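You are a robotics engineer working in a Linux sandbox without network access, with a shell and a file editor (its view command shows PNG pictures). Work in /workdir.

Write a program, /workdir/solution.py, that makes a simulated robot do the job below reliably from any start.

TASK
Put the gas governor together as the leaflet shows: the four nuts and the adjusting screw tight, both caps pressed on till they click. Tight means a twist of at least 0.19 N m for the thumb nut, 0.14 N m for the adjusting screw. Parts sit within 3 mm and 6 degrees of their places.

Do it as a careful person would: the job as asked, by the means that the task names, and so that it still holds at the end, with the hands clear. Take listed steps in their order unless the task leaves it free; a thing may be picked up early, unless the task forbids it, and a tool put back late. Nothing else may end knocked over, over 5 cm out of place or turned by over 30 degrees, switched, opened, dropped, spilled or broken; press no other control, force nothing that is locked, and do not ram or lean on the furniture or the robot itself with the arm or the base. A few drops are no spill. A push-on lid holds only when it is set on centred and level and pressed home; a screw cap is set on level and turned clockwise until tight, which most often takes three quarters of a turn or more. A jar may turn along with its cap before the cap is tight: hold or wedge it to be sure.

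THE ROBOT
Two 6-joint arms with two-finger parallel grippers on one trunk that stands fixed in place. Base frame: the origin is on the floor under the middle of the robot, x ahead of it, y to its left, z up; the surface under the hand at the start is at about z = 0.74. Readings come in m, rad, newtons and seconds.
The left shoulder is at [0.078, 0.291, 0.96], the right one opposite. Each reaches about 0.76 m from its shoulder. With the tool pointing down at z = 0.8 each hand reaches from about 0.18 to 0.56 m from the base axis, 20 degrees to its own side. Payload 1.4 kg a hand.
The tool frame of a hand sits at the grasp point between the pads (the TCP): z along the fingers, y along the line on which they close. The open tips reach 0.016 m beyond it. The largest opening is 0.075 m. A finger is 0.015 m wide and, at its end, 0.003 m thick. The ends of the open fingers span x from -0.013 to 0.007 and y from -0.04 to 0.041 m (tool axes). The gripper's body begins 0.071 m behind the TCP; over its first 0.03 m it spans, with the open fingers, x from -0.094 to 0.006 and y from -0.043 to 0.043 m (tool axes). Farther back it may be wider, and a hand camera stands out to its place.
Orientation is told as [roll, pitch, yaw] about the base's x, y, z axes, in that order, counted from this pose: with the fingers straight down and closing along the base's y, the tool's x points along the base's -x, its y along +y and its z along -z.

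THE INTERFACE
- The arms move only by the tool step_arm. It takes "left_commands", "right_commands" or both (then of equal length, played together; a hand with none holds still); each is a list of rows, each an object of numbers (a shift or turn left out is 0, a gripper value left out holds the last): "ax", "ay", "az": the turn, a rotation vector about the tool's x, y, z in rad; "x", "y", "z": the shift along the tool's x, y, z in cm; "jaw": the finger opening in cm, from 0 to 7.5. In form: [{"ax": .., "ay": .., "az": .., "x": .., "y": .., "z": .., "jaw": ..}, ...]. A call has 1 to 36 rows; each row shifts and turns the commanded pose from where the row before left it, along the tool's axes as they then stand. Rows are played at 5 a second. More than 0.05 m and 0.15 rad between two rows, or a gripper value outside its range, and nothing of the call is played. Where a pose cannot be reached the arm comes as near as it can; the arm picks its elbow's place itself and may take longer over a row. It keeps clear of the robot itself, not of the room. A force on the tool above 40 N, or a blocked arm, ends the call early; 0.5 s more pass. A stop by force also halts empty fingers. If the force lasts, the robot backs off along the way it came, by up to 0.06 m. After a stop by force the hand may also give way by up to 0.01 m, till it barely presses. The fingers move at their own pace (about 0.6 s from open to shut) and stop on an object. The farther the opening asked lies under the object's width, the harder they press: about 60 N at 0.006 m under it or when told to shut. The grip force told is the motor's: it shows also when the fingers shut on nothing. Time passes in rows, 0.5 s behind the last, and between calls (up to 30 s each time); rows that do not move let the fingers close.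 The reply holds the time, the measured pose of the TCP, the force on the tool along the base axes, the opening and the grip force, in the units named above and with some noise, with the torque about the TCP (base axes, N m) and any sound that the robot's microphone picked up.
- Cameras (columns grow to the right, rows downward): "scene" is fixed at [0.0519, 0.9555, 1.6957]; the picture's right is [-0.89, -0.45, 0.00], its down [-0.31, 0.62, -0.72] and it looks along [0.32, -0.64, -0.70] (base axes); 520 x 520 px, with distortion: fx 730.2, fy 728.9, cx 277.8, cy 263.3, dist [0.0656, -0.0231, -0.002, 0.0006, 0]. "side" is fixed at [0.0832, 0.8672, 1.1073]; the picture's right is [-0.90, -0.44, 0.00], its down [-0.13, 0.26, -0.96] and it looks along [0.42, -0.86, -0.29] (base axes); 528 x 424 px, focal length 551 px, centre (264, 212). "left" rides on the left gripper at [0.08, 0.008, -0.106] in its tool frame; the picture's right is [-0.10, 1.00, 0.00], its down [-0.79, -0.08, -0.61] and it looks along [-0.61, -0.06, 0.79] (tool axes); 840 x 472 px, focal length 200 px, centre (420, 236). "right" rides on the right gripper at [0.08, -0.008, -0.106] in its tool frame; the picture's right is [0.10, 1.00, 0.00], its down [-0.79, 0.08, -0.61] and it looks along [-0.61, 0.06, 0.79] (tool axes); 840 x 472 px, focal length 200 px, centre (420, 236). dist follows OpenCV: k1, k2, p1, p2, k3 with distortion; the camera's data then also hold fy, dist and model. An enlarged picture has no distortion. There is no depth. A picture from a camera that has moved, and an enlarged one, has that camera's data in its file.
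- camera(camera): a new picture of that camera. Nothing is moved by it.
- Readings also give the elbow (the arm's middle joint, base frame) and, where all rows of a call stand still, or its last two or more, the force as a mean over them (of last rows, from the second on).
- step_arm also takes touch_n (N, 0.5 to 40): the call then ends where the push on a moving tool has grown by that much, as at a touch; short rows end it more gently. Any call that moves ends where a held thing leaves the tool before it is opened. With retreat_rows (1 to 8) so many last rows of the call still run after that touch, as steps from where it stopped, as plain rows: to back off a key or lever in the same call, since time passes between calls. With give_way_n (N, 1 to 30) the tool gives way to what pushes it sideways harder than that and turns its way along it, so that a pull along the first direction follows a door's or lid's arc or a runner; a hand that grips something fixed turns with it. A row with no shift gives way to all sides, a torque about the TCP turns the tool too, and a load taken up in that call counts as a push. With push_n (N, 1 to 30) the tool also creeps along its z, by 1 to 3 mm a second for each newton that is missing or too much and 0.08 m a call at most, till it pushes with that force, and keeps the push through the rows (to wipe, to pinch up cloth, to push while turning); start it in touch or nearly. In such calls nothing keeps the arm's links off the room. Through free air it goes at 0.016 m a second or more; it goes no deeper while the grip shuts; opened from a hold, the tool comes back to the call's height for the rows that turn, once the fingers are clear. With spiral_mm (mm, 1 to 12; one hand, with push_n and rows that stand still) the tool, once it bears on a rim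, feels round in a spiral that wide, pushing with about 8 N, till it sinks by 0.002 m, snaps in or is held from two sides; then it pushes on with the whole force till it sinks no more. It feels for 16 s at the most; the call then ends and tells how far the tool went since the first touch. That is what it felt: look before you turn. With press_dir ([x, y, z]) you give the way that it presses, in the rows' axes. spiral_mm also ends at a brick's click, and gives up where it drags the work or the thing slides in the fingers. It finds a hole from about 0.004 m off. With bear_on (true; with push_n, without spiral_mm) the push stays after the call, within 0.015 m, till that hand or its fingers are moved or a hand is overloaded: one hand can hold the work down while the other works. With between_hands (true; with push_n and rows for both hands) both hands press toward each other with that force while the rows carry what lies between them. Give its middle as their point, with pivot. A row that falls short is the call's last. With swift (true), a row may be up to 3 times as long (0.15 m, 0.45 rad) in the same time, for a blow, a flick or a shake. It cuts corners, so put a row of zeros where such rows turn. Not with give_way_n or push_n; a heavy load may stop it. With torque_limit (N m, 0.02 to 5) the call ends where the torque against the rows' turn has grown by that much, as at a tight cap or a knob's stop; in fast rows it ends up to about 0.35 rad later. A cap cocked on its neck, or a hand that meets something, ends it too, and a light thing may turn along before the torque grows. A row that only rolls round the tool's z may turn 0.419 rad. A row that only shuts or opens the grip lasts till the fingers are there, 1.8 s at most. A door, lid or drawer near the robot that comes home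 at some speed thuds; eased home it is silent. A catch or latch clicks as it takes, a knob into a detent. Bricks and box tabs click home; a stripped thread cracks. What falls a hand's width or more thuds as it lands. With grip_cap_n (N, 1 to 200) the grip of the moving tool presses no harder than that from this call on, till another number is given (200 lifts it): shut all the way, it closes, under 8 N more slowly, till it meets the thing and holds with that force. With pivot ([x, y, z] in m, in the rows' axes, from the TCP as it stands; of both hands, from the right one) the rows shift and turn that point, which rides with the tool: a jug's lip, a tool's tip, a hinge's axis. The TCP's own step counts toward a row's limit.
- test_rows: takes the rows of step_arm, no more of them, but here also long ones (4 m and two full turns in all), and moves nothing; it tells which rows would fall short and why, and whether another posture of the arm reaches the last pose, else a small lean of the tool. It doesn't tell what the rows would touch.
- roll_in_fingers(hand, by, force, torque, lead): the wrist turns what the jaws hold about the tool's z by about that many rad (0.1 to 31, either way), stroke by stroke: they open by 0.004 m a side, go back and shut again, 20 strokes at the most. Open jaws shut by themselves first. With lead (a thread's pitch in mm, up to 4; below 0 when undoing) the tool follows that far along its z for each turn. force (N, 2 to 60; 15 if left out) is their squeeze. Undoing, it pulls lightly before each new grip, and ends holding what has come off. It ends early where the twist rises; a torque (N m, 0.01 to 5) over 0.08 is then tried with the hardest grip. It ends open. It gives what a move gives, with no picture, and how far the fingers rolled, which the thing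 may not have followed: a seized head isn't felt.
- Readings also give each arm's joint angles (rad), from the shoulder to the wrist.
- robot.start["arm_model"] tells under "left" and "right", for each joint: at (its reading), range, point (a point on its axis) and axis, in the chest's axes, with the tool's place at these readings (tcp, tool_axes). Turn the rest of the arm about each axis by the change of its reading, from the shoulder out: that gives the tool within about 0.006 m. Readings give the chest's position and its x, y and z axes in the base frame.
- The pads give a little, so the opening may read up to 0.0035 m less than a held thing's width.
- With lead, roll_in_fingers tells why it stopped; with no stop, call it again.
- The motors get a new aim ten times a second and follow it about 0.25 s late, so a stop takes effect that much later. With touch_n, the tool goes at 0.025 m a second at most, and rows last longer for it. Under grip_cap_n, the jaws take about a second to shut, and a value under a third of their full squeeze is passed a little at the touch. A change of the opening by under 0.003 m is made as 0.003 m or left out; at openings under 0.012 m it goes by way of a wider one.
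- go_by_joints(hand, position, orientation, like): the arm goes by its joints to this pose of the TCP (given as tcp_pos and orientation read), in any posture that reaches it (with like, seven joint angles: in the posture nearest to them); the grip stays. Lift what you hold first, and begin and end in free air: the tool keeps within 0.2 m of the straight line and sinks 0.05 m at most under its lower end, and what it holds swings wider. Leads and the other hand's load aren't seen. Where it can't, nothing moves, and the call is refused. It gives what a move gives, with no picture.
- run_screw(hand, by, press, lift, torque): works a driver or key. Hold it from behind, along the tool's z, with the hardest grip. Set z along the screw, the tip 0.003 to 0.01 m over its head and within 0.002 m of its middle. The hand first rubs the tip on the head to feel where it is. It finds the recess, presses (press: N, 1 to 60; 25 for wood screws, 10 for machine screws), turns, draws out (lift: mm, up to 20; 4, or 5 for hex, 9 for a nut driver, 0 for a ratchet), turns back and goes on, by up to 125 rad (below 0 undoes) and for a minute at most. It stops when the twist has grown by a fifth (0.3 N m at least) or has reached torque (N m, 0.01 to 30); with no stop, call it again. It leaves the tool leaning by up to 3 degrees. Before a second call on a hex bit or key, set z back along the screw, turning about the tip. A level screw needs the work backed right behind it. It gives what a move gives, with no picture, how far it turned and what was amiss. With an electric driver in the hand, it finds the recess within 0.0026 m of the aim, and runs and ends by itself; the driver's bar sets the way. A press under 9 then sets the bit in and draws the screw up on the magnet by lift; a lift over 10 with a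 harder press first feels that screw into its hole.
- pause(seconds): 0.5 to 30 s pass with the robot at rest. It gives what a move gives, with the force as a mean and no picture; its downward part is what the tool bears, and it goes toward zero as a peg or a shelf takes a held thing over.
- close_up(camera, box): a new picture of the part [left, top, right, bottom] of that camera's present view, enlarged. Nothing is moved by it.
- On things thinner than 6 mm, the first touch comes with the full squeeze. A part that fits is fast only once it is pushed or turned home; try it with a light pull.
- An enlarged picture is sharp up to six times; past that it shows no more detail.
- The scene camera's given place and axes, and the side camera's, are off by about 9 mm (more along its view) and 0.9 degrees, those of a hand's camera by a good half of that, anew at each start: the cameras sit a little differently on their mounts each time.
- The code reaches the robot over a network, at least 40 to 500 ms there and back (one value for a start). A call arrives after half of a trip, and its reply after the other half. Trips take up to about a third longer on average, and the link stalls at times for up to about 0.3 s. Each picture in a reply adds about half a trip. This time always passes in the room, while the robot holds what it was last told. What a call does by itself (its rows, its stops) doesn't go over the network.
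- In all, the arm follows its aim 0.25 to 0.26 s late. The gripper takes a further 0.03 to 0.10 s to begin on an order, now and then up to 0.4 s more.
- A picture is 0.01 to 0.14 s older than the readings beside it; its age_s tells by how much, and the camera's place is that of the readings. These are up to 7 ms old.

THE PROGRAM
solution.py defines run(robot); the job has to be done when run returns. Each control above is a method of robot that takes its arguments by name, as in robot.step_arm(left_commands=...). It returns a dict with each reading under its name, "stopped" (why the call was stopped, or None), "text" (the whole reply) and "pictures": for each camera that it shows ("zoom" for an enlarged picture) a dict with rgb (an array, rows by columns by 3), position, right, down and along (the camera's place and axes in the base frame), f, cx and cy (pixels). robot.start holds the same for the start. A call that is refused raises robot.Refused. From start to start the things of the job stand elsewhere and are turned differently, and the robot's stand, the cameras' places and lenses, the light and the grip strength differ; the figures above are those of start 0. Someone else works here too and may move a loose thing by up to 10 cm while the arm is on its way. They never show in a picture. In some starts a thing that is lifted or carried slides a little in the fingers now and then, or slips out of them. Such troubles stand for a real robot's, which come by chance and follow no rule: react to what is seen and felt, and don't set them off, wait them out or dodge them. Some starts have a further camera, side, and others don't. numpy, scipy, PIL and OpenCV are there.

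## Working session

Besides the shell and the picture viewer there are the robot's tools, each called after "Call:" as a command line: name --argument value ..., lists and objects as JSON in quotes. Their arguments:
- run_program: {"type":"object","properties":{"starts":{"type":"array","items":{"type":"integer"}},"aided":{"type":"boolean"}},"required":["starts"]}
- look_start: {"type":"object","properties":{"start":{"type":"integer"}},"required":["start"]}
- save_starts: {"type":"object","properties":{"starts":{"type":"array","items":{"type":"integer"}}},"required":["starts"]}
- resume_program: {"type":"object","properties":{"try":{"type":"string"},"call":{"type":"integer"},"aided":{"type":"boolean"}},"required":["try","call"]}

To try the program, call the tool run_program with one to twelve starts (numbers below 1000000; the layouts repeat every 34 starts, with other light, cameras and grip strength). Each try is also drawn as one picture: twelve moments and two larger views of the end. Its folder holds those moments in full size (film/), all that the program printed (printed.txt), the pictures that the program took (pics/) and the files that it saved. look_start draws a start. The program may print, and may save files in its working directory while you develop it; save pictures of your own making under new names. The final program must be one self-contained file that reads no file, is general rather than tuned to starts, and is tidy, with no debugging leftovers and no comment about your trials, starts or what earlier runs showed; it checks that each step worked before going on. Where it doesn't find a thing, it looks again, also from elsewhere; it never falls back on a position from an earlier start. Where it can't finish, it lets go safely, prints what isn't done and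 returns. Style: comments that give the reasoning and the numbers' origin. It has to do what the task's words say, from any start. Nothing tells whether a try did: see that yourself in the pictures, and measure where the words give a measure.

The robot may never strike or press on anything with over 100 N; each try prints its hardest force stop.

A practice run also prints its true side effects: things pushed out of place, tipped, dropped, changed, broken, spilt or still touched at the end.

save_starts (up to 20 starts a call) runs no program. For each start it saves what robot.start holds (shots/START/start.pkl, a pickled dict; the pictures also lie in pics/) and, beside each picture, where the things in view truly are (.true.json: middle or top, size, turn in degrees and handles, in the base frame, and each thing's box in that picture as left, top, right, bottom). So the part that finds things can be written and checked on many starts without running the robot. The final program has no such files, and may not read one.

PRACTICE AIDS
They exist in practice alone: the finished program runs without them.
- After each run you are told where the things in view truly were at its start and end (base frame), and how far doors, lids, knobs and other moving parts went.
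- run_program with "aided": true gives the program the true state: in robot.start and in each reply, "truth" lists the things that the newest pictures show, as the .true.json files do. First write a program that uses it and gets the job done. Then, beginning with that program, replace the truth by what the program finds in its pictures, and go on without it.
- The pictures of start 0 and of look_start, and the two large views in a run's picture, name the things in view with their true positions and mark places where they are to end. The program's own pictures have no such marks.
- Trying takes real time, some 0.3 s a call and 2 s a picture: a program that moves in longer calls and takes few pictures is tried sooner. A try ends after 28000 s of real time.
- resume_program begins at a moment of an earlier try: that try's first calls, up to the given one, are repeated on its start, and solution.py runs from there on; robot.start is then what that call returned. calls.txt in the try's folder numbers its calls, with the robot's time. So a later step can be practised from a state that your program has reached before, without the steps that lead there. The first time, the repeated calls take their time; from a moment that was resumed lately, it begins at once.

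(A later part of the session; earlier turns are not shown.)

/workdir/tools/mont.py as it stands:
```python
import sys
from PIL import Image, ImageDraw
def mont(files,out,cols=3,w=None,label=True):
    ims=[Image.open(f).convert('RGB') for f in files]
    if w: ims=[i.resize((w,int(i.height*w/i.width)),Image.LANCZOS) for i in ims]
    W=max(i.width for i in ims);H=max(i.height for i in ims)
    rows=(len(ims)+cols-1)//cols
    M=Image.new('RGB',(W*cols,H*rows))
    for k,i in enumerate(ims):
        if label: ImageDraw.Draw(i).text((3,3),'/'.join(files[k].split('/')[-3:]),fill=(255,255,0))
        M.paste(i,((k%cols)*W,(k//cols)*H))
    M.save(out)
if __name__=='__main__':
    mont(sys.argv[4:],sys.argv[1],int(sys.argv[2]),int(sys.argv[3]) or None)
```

View /workdir/view/a.png

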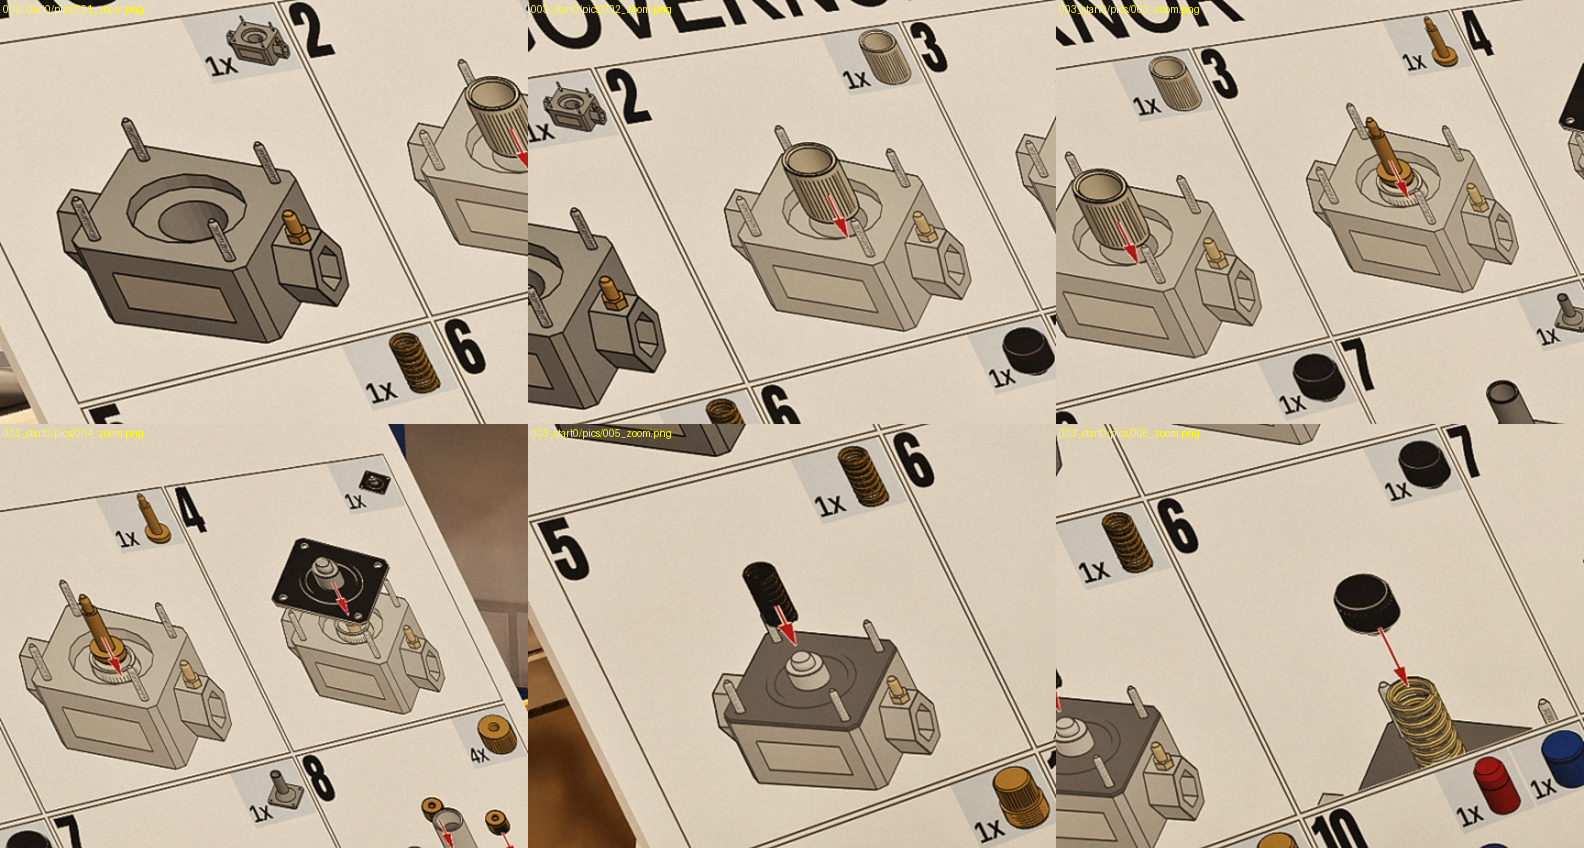

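View /workdir/view/b.png

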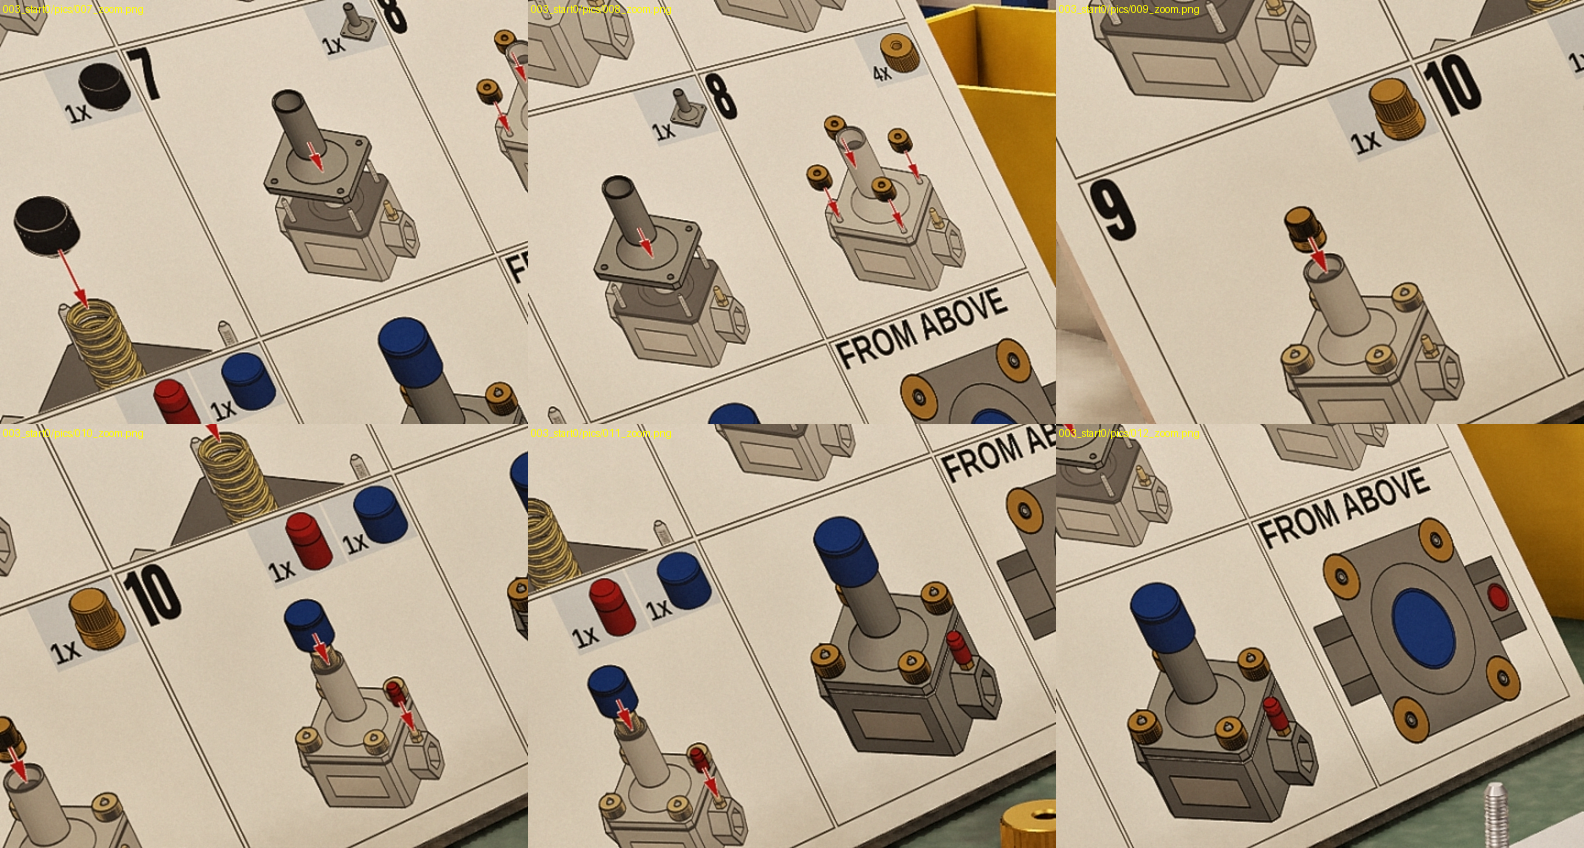

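View /workdir/view/c.png

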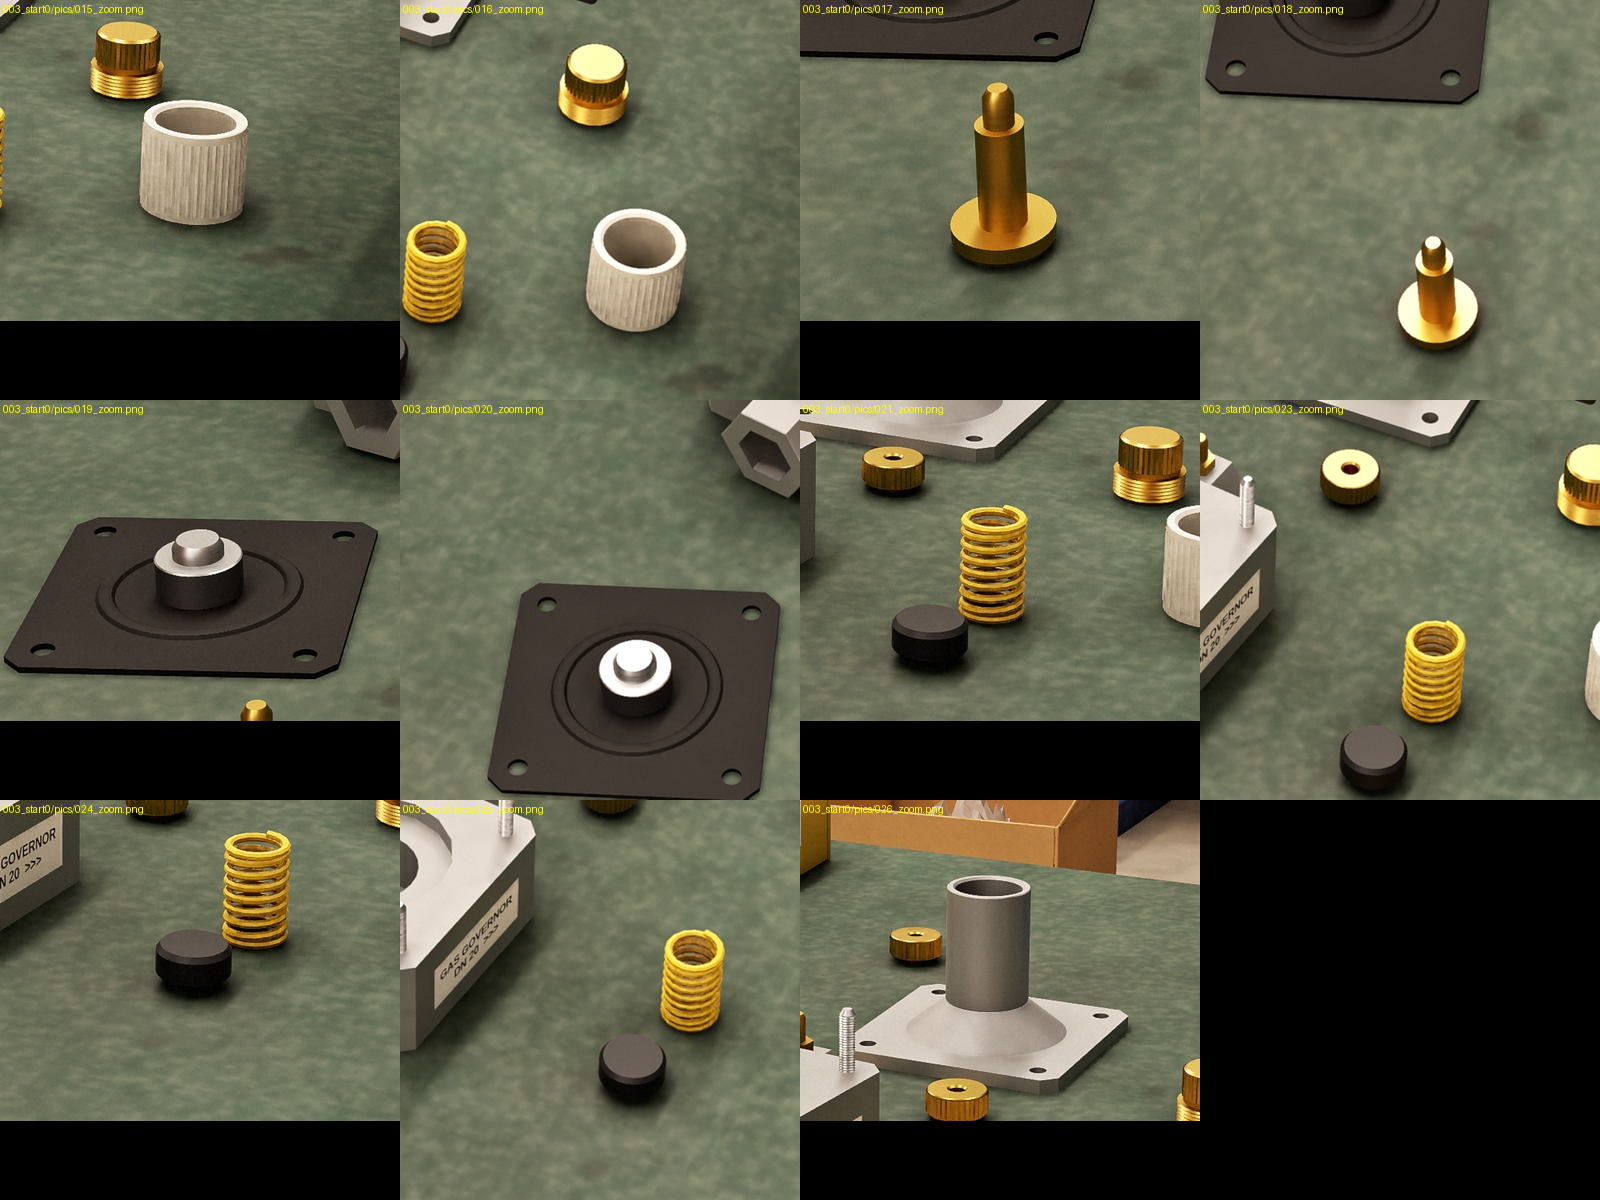

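View /workdir/view/d.png

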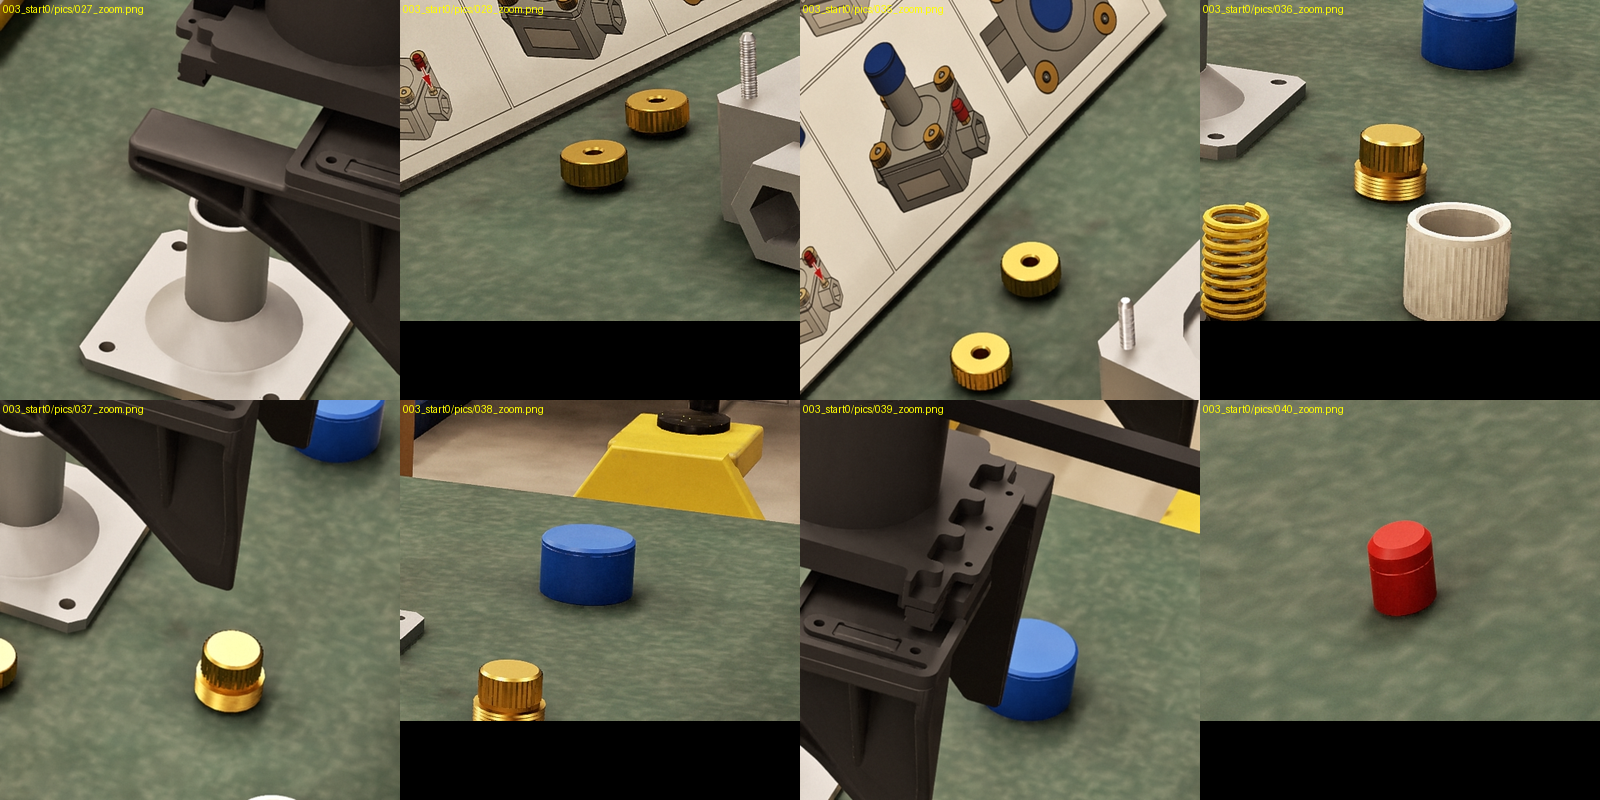

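```bash
cd /workdir; python3 - <<'E'
import pickle, json, numpy as np, glob
from collections import defaultdict
S=defaultdict(list)
for i in range(20):
    s=pickle.load(open(f'shots/{i}/start.pkl','rb'))
    t=json.load(open(f'shots/{i}/pics/000_scene.true.json'))['things']
    print(i, list(s['pictures']), 'L',s['left_tcp_pos'],'R',s['right_tcp_pos'],'chest',s['chest position'], s['chest axes'][0], len(t))
    for c in s['pictures']:
        p=s['pictures'][c]
        print('    ',c,p['rgb'].shape,np.round(p['position'],3),np.round(p['along'],2),p['f'],p['cx'],p['cy'],p.get('dist'),p.get('model'))
    for x in t: S[x['name']].append(x)
for n,l in S.items():
    print(n,len(l))
    print('  sizes',sorted(set(tuple(x['size']) for x in l)), 'tilt',set(x['tilt'] for x in l))
    c=np.array([x['centre'] for x in l]); print('  min',c.min(0),'max',c.max(0))
    if n.startswith('gov'): print([ (x['centre'][:2],x['yaw']) for x in l])
E
```

```text
0 ['scene', 'right', 'left', 'side'] L [0.2935, 0.1601, 1.026] R [0.2974, -0.1516, 0.9719] chest [0.0001, 0.0001, 0.9599] [1.0, -0.0004, 0.0] 14
     scene (520, 520, 3) [0.052 0.956 1.696] [ 0.32 -0.64 -0.7 ] 730.2 277.8 263.3 [ 0.0656 -0.0231 -0.002   0.0006  0.    ] radial
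     right (472, 840, 3) [ 0.218 -0.16   1.079] [ 0.61  0.06 -0.79] 200.3 420.0 236.0 None None
     left (472, 840, 3) [0.213 0.167 1.132] [ 0.61 -0.06 -0.79] 200.3 420.0 236.0 None None
     side (424, 528, 3) [0.083 0.867 1.107] [ 0.42 -0.86 -0.29] 551.3 264.0 212.0 None None
1 ['scene', 'right', 'left', 'side'] L [0.3118, 0.2429, 0.973] R [0.2701, -0.039, 0.9731] chest [0.0001, -0.0, 0.9601] [1.0, -0.0004, 0.0] 14
     scene (520, 520, 3) [0.07  1.142 1.557] [ 0.3  -0.74 -0.6 ] 730.2 277.8 263.3 [ 0.0656 -0.0231 -0.002   0.0006  0.    ] radial
     right (472, 840, 3) [ 0.19  -0.048  1.08 ] [ 0.61  0.06 -0.79] 200.3 420.0 236.0 None None
     left (472, 840, 3) [0.231 0.251 1.079] [ 0.61 -0.06 -0.79] 200.3 420.0 236.0 None None
     side (424, 528, 3) [ 0.29  -0.631  1.054] [ 0.18  0.96 -0.22] 547.4 264.0 212.0 None None
2 ['scene', 'right', 'left', 'side'] L [0.2919, 0.2669, 1.0297] R [0.2705, -0.0385, 0.9732] chest [-0.0, 0.0001, 0.9599] [1.0, -0.0004, 0.0] 14
     scene (520, 520, 3) [1.031 0.002 1.437] [-0.74  0.15 -0.65] 513.6 277.8 263.3 [ 0.0656 -0.0231 -0.002   0.0006  0.    ] radial
     right (472, 840, 3) [ 0.191 -0.046  1.08 ] [ 0.61  0.06 -0.79] 200.3 420.0 236.0 None None
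     left (472, 840, 3) [0.212 0.275 1.136] [ 0.61 -0.06 -0.79] 200.3 420.0 236.0 None None
     side (424, 528, 3) [-0.09   0.842  1.23 ] [ 0.52 -0.75 -0.41] 563.5 264.0 212.0 None None
3 ['scene', 'right', 'left', 'side'] L [0.3142, 0.2373, 0.9955] R [0.2731, -0.0244, 0.9727] chest [0.0001, -0.0001, 0.9601] [1.0, -0.0004, 0.0] 15
     scene (520, 520, 3) [-0.2    1.092  1.629] [ 0.43 -0.67 -0.6 ] 730.2 277.8 263.3 [ 0.0656 -0.0231 -0.002   0.0006  0.    ] radial
     right (472, 840, 3) [ 0.193 -0.033  1.08 ] [ 0.61  0.06 -0.79] 200.3 420.0 236.0 None None
     left (472, 840, 3) [0.236 0.245 1.102] [ 0.6  -0.06 -0.79] 200.3 420.0 236.0 None None
     side (424, 528, 3) [0.924 0.76  1.284] [-0.6  -0.6  -0.53] 464.6 264.0 212.0 None None
4 ['scene', 'right', 'left', 'side'] L [0.2949, 0.2636, 0.9716] R [0.297, -0.4024, 0.9702] chest [0.0, 0.0001, 0.9601] [1.0, -0.0004, 0.0] 14
     scene (520, 520, 3) [0.307 0.901 1.406] [ 0.19 -0.78 -0.6 ] 555.1 277.8 263.3 [ 0.0656 -0.0231 -0.002   0.0006  0.    ] radial
     right (472, 840, 3) [ 0.217 -0.409  1.077] [ 0.61  0.05 -0.79] 200.3 420.0 236.0 None None
     left (472, 840, 3) [0.214 0.271 1.077] [ 0.61 -0.06 -0.79] 200.3 420.0 236.0 None None
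     side (424, 528, 3) [-0.231  1.214  1.162] [ 0.53 -0.82 -0.22] 582.5 264.0 212.0 None None
5 ['scene', 'right', 'left', 'side'] L [0.3201, 0.0968, 0.9728] R [0.3171, -0.2337, 1.0316] chest [-0.0, -0.0001, 0.9601] [1.0, -0.0004, 0.0] 14
     scene (520, 520, 3) [1.193 0.593 1.775] [-0.54 -0.42 -0.73] 730.2 277.8 263.3 [ 0.0656 -0.0231 -0.002   0.0006  0.    ] radial
     right (472, 840, 3) [ 0.238 -0.242  1.139] [ 0.61  0.06 -0.79] 200.3 420.0 236.0 None None
     left (472, 840, 3) [0.241 0.106 1.079] [ 0.61 -0.07 -0.79] 200.3 420.0 236.0 None None
     side (424, 528, 3) [ 0.282 -0.844  1.195] [ 0.16  0.91 -0.38] 534.1 264.0 212.0 None None
6 ['scene', 'right', 'left', 'side'] L [0.3056, 0.1348, 1.0025] R [0.3091, -0.1265, 0.9731] chest [-0.0001, -0.0, 0.96] [1.0, -0.0004, 0.0] 14
     scene (520, 520, 3) [0.897 0.43  1.533] [-0.49 -0.36 -0.8 ] 574.3 277.8 263.3 [ 0.0656 -0.0231 -0.002   0.0006  0.    ] radial
     right (472, 840, 3) [ 0.23  -0.135  1.08 ] [ 0.61  0.06 -0.79] 200.3 420.0 236.0 None None
     left (472, 840, 3) [0.227 0.144 1.109] [ 0.61 -0.06 -0.79] 200.3 420.0 236.0 None None
     side (424, 528, 3) [0.14  0.789 1.257] [ 0.37 -0.8  -0.48] 503.1 264.0 212.0 None None
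7 ['scene', 'right', 'left', 'side'] L [0.3354, 0.208, 0.9728] R [0.2748, -0.4416, 1.0074] chest [0.0, -0.0, 0.9601] [1.0, -0.0004, 0.0] 14
     scene (520, 520, 3) [0.7   0.623 1.465] [-0.35 -0.62 -0.71] 525.9 277.8 263.3 [ 0.0656 -0.0231 -0.002   0.0006  0.    ] radial
     right (472, 840, 3) [ 0.195 -0.447  1.115] [ 0.61  0.05 -0.79] 200.3 420.0 236.0 None None
     left (472, 840, 3) [0.256 0.216 1.08 ] [ 0.61 -0.06 -0.79] 200.3 420.0 236.0 None None
     side (424, 528, 3) [-0.036  0.769  1.086] [ 0.57 -0.78 -0.26] 560.8 264.0 212.0 None None
8 ['scene', 'right', 'left', 'side'] L [0.2676, 0.2906, 1.0084] R [0.2731, -0.0061, 0.9731] chest [0.0, -0.0001, 0.9598] [1.0, -0.0004, 0.0] 14
     scene (520, 520, 3) [0.088 0.912 1.345] [ 0.41 -0.7  -0.59] 594.2 277.8 263.3 [ 0.0656 -0.0231 -0.002   0.0006  0.    ] radial
     right (472, 840, 3) [ 0.193 -0.015  1.081] [ 0.61  0.07 -0.79] 200.3 420.0 236.0 None None
     left (472, 840, 3) [0.188 0.298 1.115] [ 0.61 -0.06 -0.79] 200.3 420.0 236.0 None None
     side (424, 528, 3) [ 0.207 -0.624  1.19 ] [ 0.24  0.89 -0.39] 582.5 264.0 212.0 None None
9 ['scene', 'right', 'left', 'side'] L [0.2294, 0.4964, 0.9731] R [0.3224, -0.0884, 0.973] chest [-0.0, 0.0001, 0.9599] [1.0, 0.0, 0.0] 16
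     scene (520, 520, 3) [0.107 0.8   1.887] [ 0.2  -0.5  -0.84] 730.2 277.8 263.3 [ 0.0656 -0.0231 -0.002   0.0006  0.    ] radial
     right (472, 840, 3) [ 0.242 -0.097  1.08 ] [ 0.61  0.07 -0.79] 200.3 420.0 236.0 None None
     left (472, 840, 3) [0.15  0.503 1.08 ] [ 0.61 -0.05 -0.79] 200.3 420.0 236.0 None None
     side (424, 528, 3) [ 0.028 -0.612  1.078] [ 0.42  0.86 -0.29] 571.2 264.0 212.0 None None
10 ['scene', 'right', 'left', 'side'] L [0.2678, 0.4563, 0.9711] R [0.2884, -0.1687, 1.0018] chest [0.0001, 0.0, 0.96] [1.0, -0.0004, 0.0] 16
     scene (520, 520, 3) [0.867 0.491 1.567] [-0.47 -0.41 -0.78] 517.6 277.8 263.3 [ 0.0656 -0.0231 -0.002   0.0006  0.    ] radial
     right (472, 840, 3) [ 0.208 -0.177  1.109] [ 0.61  0.06 -0.79] 200.3 420.0 236.0 None None
     left (472, 840, 3) [0.187 0.464 1.078] [ 0.61 -0.05 -0.79] 200.3 420.0 236.0 None None
     side (424, 528, 3) [ 0.013 -0.695  1.11 ] [ 0.54  0.78 -0.31] 582.5 264.0 212.0 None None
11 ['scene', 'right', 'left', 'side'] L [0.2896, 0.4188, 1.0012] R [0.332, -0.2141, 0.9728] chest [-0.0001, 0.0, 0.9599] [1.0, -0.0004, 0.0] 16
     scene (520, 520, 3) [ 1.083 -0.337  1.489] [-0.67  0.31 -0.68] 494.9 277.8 263.3 [ 0.0656 -0.0231 -0.002   0.0006  0.    ] radial
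     right (472, 840, 3) [ 0.253 -0.223  1.079] [ 0.61  0.07 -0.79] 200.3 420.0 236.0 None None
     left (472, 840, 3) [0.211 0.425 1.108] [ 0.61 -0.05 -0.79] 200.3 420.0 236.0 None None
     side (424, 528, 3) [-0.204 -1.038  1.38 ] [ 0.51  0.76 -0.41] 582.5 264.0 212.0 None None
12 ['scene', 'right', 'left', 'side'] L [0.303, 0.1395, 0.9933] R [0.2981, -0.1505, 0.9729] chest [-0.0, -0.0, 0.9602] [1.0, 0.0002, 0.0] 14
     scene (520, 520, 3) [ 0.625 -0.61   1.483] [-0.21  0.67 -0.71] 571.9 277.8 263.3 [ 0.0656 -0.0231 -0.002   0.0006  0.    ] radial
     right (472, 840, 3) [ 0.218 -0.159  1.08 ] [ 0.61  0.07 -0.79] 200.3 420.0 236.0 None None
     left (472, 840, 3) [0.223 0.148 1.1  ] [ 0.61 -0.07 -0.79] 200.3 420.0 236.0 None None
     side (424, 528, 3) [ 0.598 -1.521  1.374] [-0.1   0.95 -0.3 ] 582.5 264.0 212.0 None None
13 ['scene', 'right', 'left', 'side'] L [0.3263, 0.2231, 0.9718] R [0.3127, -0.1177, 0.972] chest [0.0, -0.0, 0.9598] [1.0, -0.0004, 0.0] 14
     scene (520, 520, 3) [0.932 0.065 1.622] [-0.55  0.12 -0.82] 551.3 277.8 263.3 [ 0.0656 -0.0231 -0.002   0.0006  0.    ] radial
     right (472, 840, 3) [ 0.232 -0.126  1.078] [ 0.61  0.06 -0.79] 200.3 420.0 236.0 None None
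     left (472, 840, 3) [0.247 0.232 1.078] [ 0.61 -0.06 -0.79] 200.3 420.0 236.0 None None
     side (424, 528, 3) [0.086 1.018 1.102] [ 0.33 -0.9  -0.28] 508.1 264.0 212.0 None None
14 ['scene', 'right', 'left', 'side'] L [0.2876, 0.4232, 0.9722] R [0.331, -0.2144, 0.9729] chest [-0.0001, 0.0001, 0.9599] [1.0, -0.0004, 0.0] 16
     scene (520, 520, 3) [0.695 0.554 1.632] [-0.21 -0.57 -0.79] 607.9 277.8 263.3 [ 0.0656 -0.0231 -0.002   0.0006  0.    ] radial
     right (472, 840, 3) [ 0.252 -0.222  1.08 ] [ 0.61  0.07 -0.79] 200.3 420.0 236.0 None None
     left (472, 840, 3) [0.208 0.43  1.078] [ 0.61 -0.05 -0.79] 200.3 420.0 236.0 None None
     side (424, 528, 3) [ 0.095 -0.749  1.225] [ 0.44  0.79 -0.43] 532.7 264.0 212.0 None None
15 ['scene', 'right', 'left', 'side'] L [0.2955, 0.4079, 0.9705] R [0.3167, -0.2356, 0.9727] chest [0.0, -0.0001, 0.96] [1.0, -0.0004, 0.0] 16
     scene (520, 520, 3) [0.604 0.71  1.401] [-0.19 -0.75 -0.63] 506.8 277.8 263.3 [ 0.0656 -0.0231 -0.002   0.0006  0.    ] radial
     right (472, 840, 3) [ 0.238 -0.244  1.08 ] [ 0.61  0.07 -0.79] 200.3 420.0 236.0 None None
     left (472, 840, 3) [0.216 0.415 1.077] [ 0.61 -0.05 -0.79] 200.3 420.0 236.0 None None
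     side (424, 528, 3) [0.062 1.165 1.122] [ 0.35 -0.91 -0.21] 582.5 264.0 212.0 None None
16 ['scene', 'right', 'left', 'side'] L [0.294, 0.4082, 0.9723] R [0.3368, -0.2061, 0.9731] chest [-0.0, 0.0, 0.96] [1.0, -0.0004, 0.0] 16
     scene (520, 520, 3) [0.514 0.592 1.578] [-0.09 -0.64 -0.76] 608.9 277.8 263.3 [ 0.0656 -0.0231 -0.002   0.0006  0.    ] radial
     right (472, 840, 3) [ 0.257 -0.213  1.08 ] [ 0.61  0.06 -0.79] 200.3 420.0 236.0 None None
     left (472, 840, 3) [0.214 0.415 1.079] [ 0.61 -0.05 -0.79] 200.3 420.0 236.0 None None
     side (424, 528, 3) [-0.11  -0.672  1.106] [ 0.62  0.72 -0.3 ] 559.7 264.0 212.0 None None
17 ['scene', 'right', 'left', 'side'] L [0.3147, 0.1083, 0.9728] R [0.2815, -0.1789, 1.0088] chest [-0.0, 0.0001, 0.9597] [1.0, -0.0004, 0.0] 14
     scene (520, 520, 3) [ 0.238 -0.717  1.425] [ 0.15  0.76 -0.63] 589.7 277.8 263.3 [ 0.0656 -0.0231 -0.002   0.0006  0.    ] radial
     right (472, 840, 3) [ 0.202 -0.187  1.116] [ 0.61  0.06 -0.79] 200.3 420.0 236.0 None None
     left (472, 840, 3) [0.235 0.116 1.08 ] [ 0.6  -0.06 -0.8 ] 200.3 420.0 236.0 None None
     side (424, 528, 3) [0.217 0.797 1.277] [ 0.27 -0.84 -0.47] 582.5 264.0 212.0 None None
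18 ['scene', 'right', 'left', 'side'] L [0.2865, 0.2712, 0.973] R [0.3027, -0.3916, 0.9715] chest [-0.0002, 0.0001, 0.96] [1.0, -0.0004, 0.0] 14
     scene (520, 520, 3) [0.668 0.656 1.596] [-0.28 -0.4  -0.87] 534.4 277.8 263.3 [ 0.0656 -0.0231 -0.002   0.0006  0.    ] radial
     right (472, 840, 3) [ 0.224 -0.398  1.079] [ 0.61  0.05 -0.79] 200.3 420.0 236.0 None None
     left (472, 840, 3) [0.208 0.28  1.079] [ 0.61 -0.06 -0.79] 200.3 420.0 236.0 None None
     side (424, 528, 3) [0.234 0.974 1.144] [ 0.18 -0.92 -0.36] 456.1 264.0 212.0 None None
19 ['scene', 'right', 'left', 'side'] L [0.2974, 0.3998, 0.9701] R [0.3143, -0.2384, 0.973] chest [0.0, 0.0001, 0.9601] [1.0, -0.0004, 0.0] 16
     scene (520, 520, 3) [ 0.869 -0.624  1.378] [-0.45  0.64 -0.63] 528.9 277.8 263.3 [ 0.0656 -0.0231 -0.002   0.0006  0.    ] radial
     right (472, 840, 3) [ 0.235 -0.246  1.08 ] [ 0.61  0.06 -0.79] 200.3 420.0 236.0 None None
     left (472, 840, 3) [0.218 0.407 1.077] [ 0.61 -0.05 -0.79] 200.3 420.0 236.0 None None
     side (424, 528, 3) [-0.065 -0.764  1.06 ] [ 0.57  0.79 -0.22] 473.4 264.0 212.0 None None
governor body 20
  sizes [(0.148, 0.1, 0.07)] tilt {0}
  min [ 0.286 -0.294  0.775] max [0.656 0.416 0.775]
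[([0.5, 0.113], -97.0), ([0.393, 0.178], 1.0), ([0.487, 0.187], -75.0), ([0.286, 0.168], -34.0), ([0.441, 0.26], -91.0), ([0.55, -0.053], 17.0), ([0.506, 0.139], 8.0), ([0.4, 0.222], 82.0), ([0.4, 0.416], -32.0), ([0.471, 0.348], 3.0), ([0.503, 0.026], -94.0), ([0.538, -0.13], 159.0), ([0.656, 0.026], -71.0), ([0.478, 0.166], -88.0), ([0.602, 0.126], -39.0), ([0.541, -0.294], 48.0), ([0.575, -0.03], 170.0), ([0.533, 0.063], -85.0), ([0.513, 0.154], -91.0), ([0.498, -0.071], 92.0)]
filter ring 20
  sizes [(0.036, 0.036, 0.033)] tilt {0}
  min [ 0.252 -0.173  0.756] max [0.612 0.513 0.756]
valve spindle 20
  sizes [(0.027, 0.027, 0.044)] tilt {0}
  min [ 0.266 -0.14   0.762] max [0.582 0.518 0.762]
diaphragm 20
  sizes [(0.099, 0.099, 0.02)] tilt {0}
  min [ 0.292 -0.057  0.75 ] max [0.602 0.479 0.75 ]
spring 20
  sizes [(0.024, 0.024, 0.038)] tilt {0}
  min [ 0.282 -0.032  0.759] max [0.653 0.445 0.759]
spring button 20
  sizes [(0.026, 0.026, 0.015)] tilt {0}
  min [ 0.241 -0.018  0.747] max [0.631 0.545 0.747]
governor cover 20
  sizes [(0.1, 0.1, 0.071)] tilt {0}
  min [ 0.317 -0.317  0.775] max [0.594 0.351 0.775]
[([0.47, -0.093], -90.0), ([0.559, -0.095], -9.0), ([0.494, 0.004], 39.0), ([0.477, 0.014], -76.0), ([0.594, 0.102], -84.0), ([0.406, -0.317], -86.0), ([0.498, -0.145], 80.0), ([0.317, -0.317], -168.0), ([0.502, -0.109], 177.0), ([0.482, 0.078], 180.0), ([0.535, -0.286], -64.0), ([0.361, -0.198], -144.0), ([0.405, -0.046], 111.0), ([0.543, -0.047], 145.0), ([0.575, -0.167], -67.0), ([0.482, -0.018], -71.0), ([0.536, -0.213], 96.0), ([0.499, -0.305], -3.0), ([0.317, 0.351], 144.0), ([0.335, -0.287], -81.0)]
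thumb nut 80
  sizes [(0.024, 0.024, 0.013)] tilt {0}
  min [ 0.252 -0.437  0.746] max [0.718 0.398 0.746]
adjusting screw 20
  sizes [(0.028, 0.028, 0.025)] tilt {0}
  min [ 0.272 -0.298  0.752] max [0.663 0.154 0.752]
dust cap 20
  sizes [(0.043, 0.043, 0.027)] tilt {0}
  min [ 0.288 -0.38   0.753] max [0.657 0.126 0.753]
test point cap 20
  sizes [(0.015, 0.015, 0.018)] tilt {0}
  min [ 0.223 -0.013  0.749] max [0.642 0.504 0.749]
governor leaflet 1
  sizes [(0.42, 0.193, 0.265)] tilt {0}
  min [0.697 0.181 0.873] max [0.697 0.181 0.873]
[([0.697, 0.181], -88.0)]
swirl disc 7
  sizes [(0.061, 0.061, 0.094)] tilt {0}
  min [0.445 0.62  0.791] max [0.545 0.77  0.791]
swirl disc rest 7
  sizes [(0.076, 0.076, 0.011)] tilt {0}
  min [0.445 0.62  0.745] max [0.545 0.77  0.745]
```

```bash
cd /workdir; python3 tools/mont.py view/a.png 5 380 $(for i in $(seq 0 19); do echo shots/$i/pics/000_scene.png; done)
```

```text
(no output)
```

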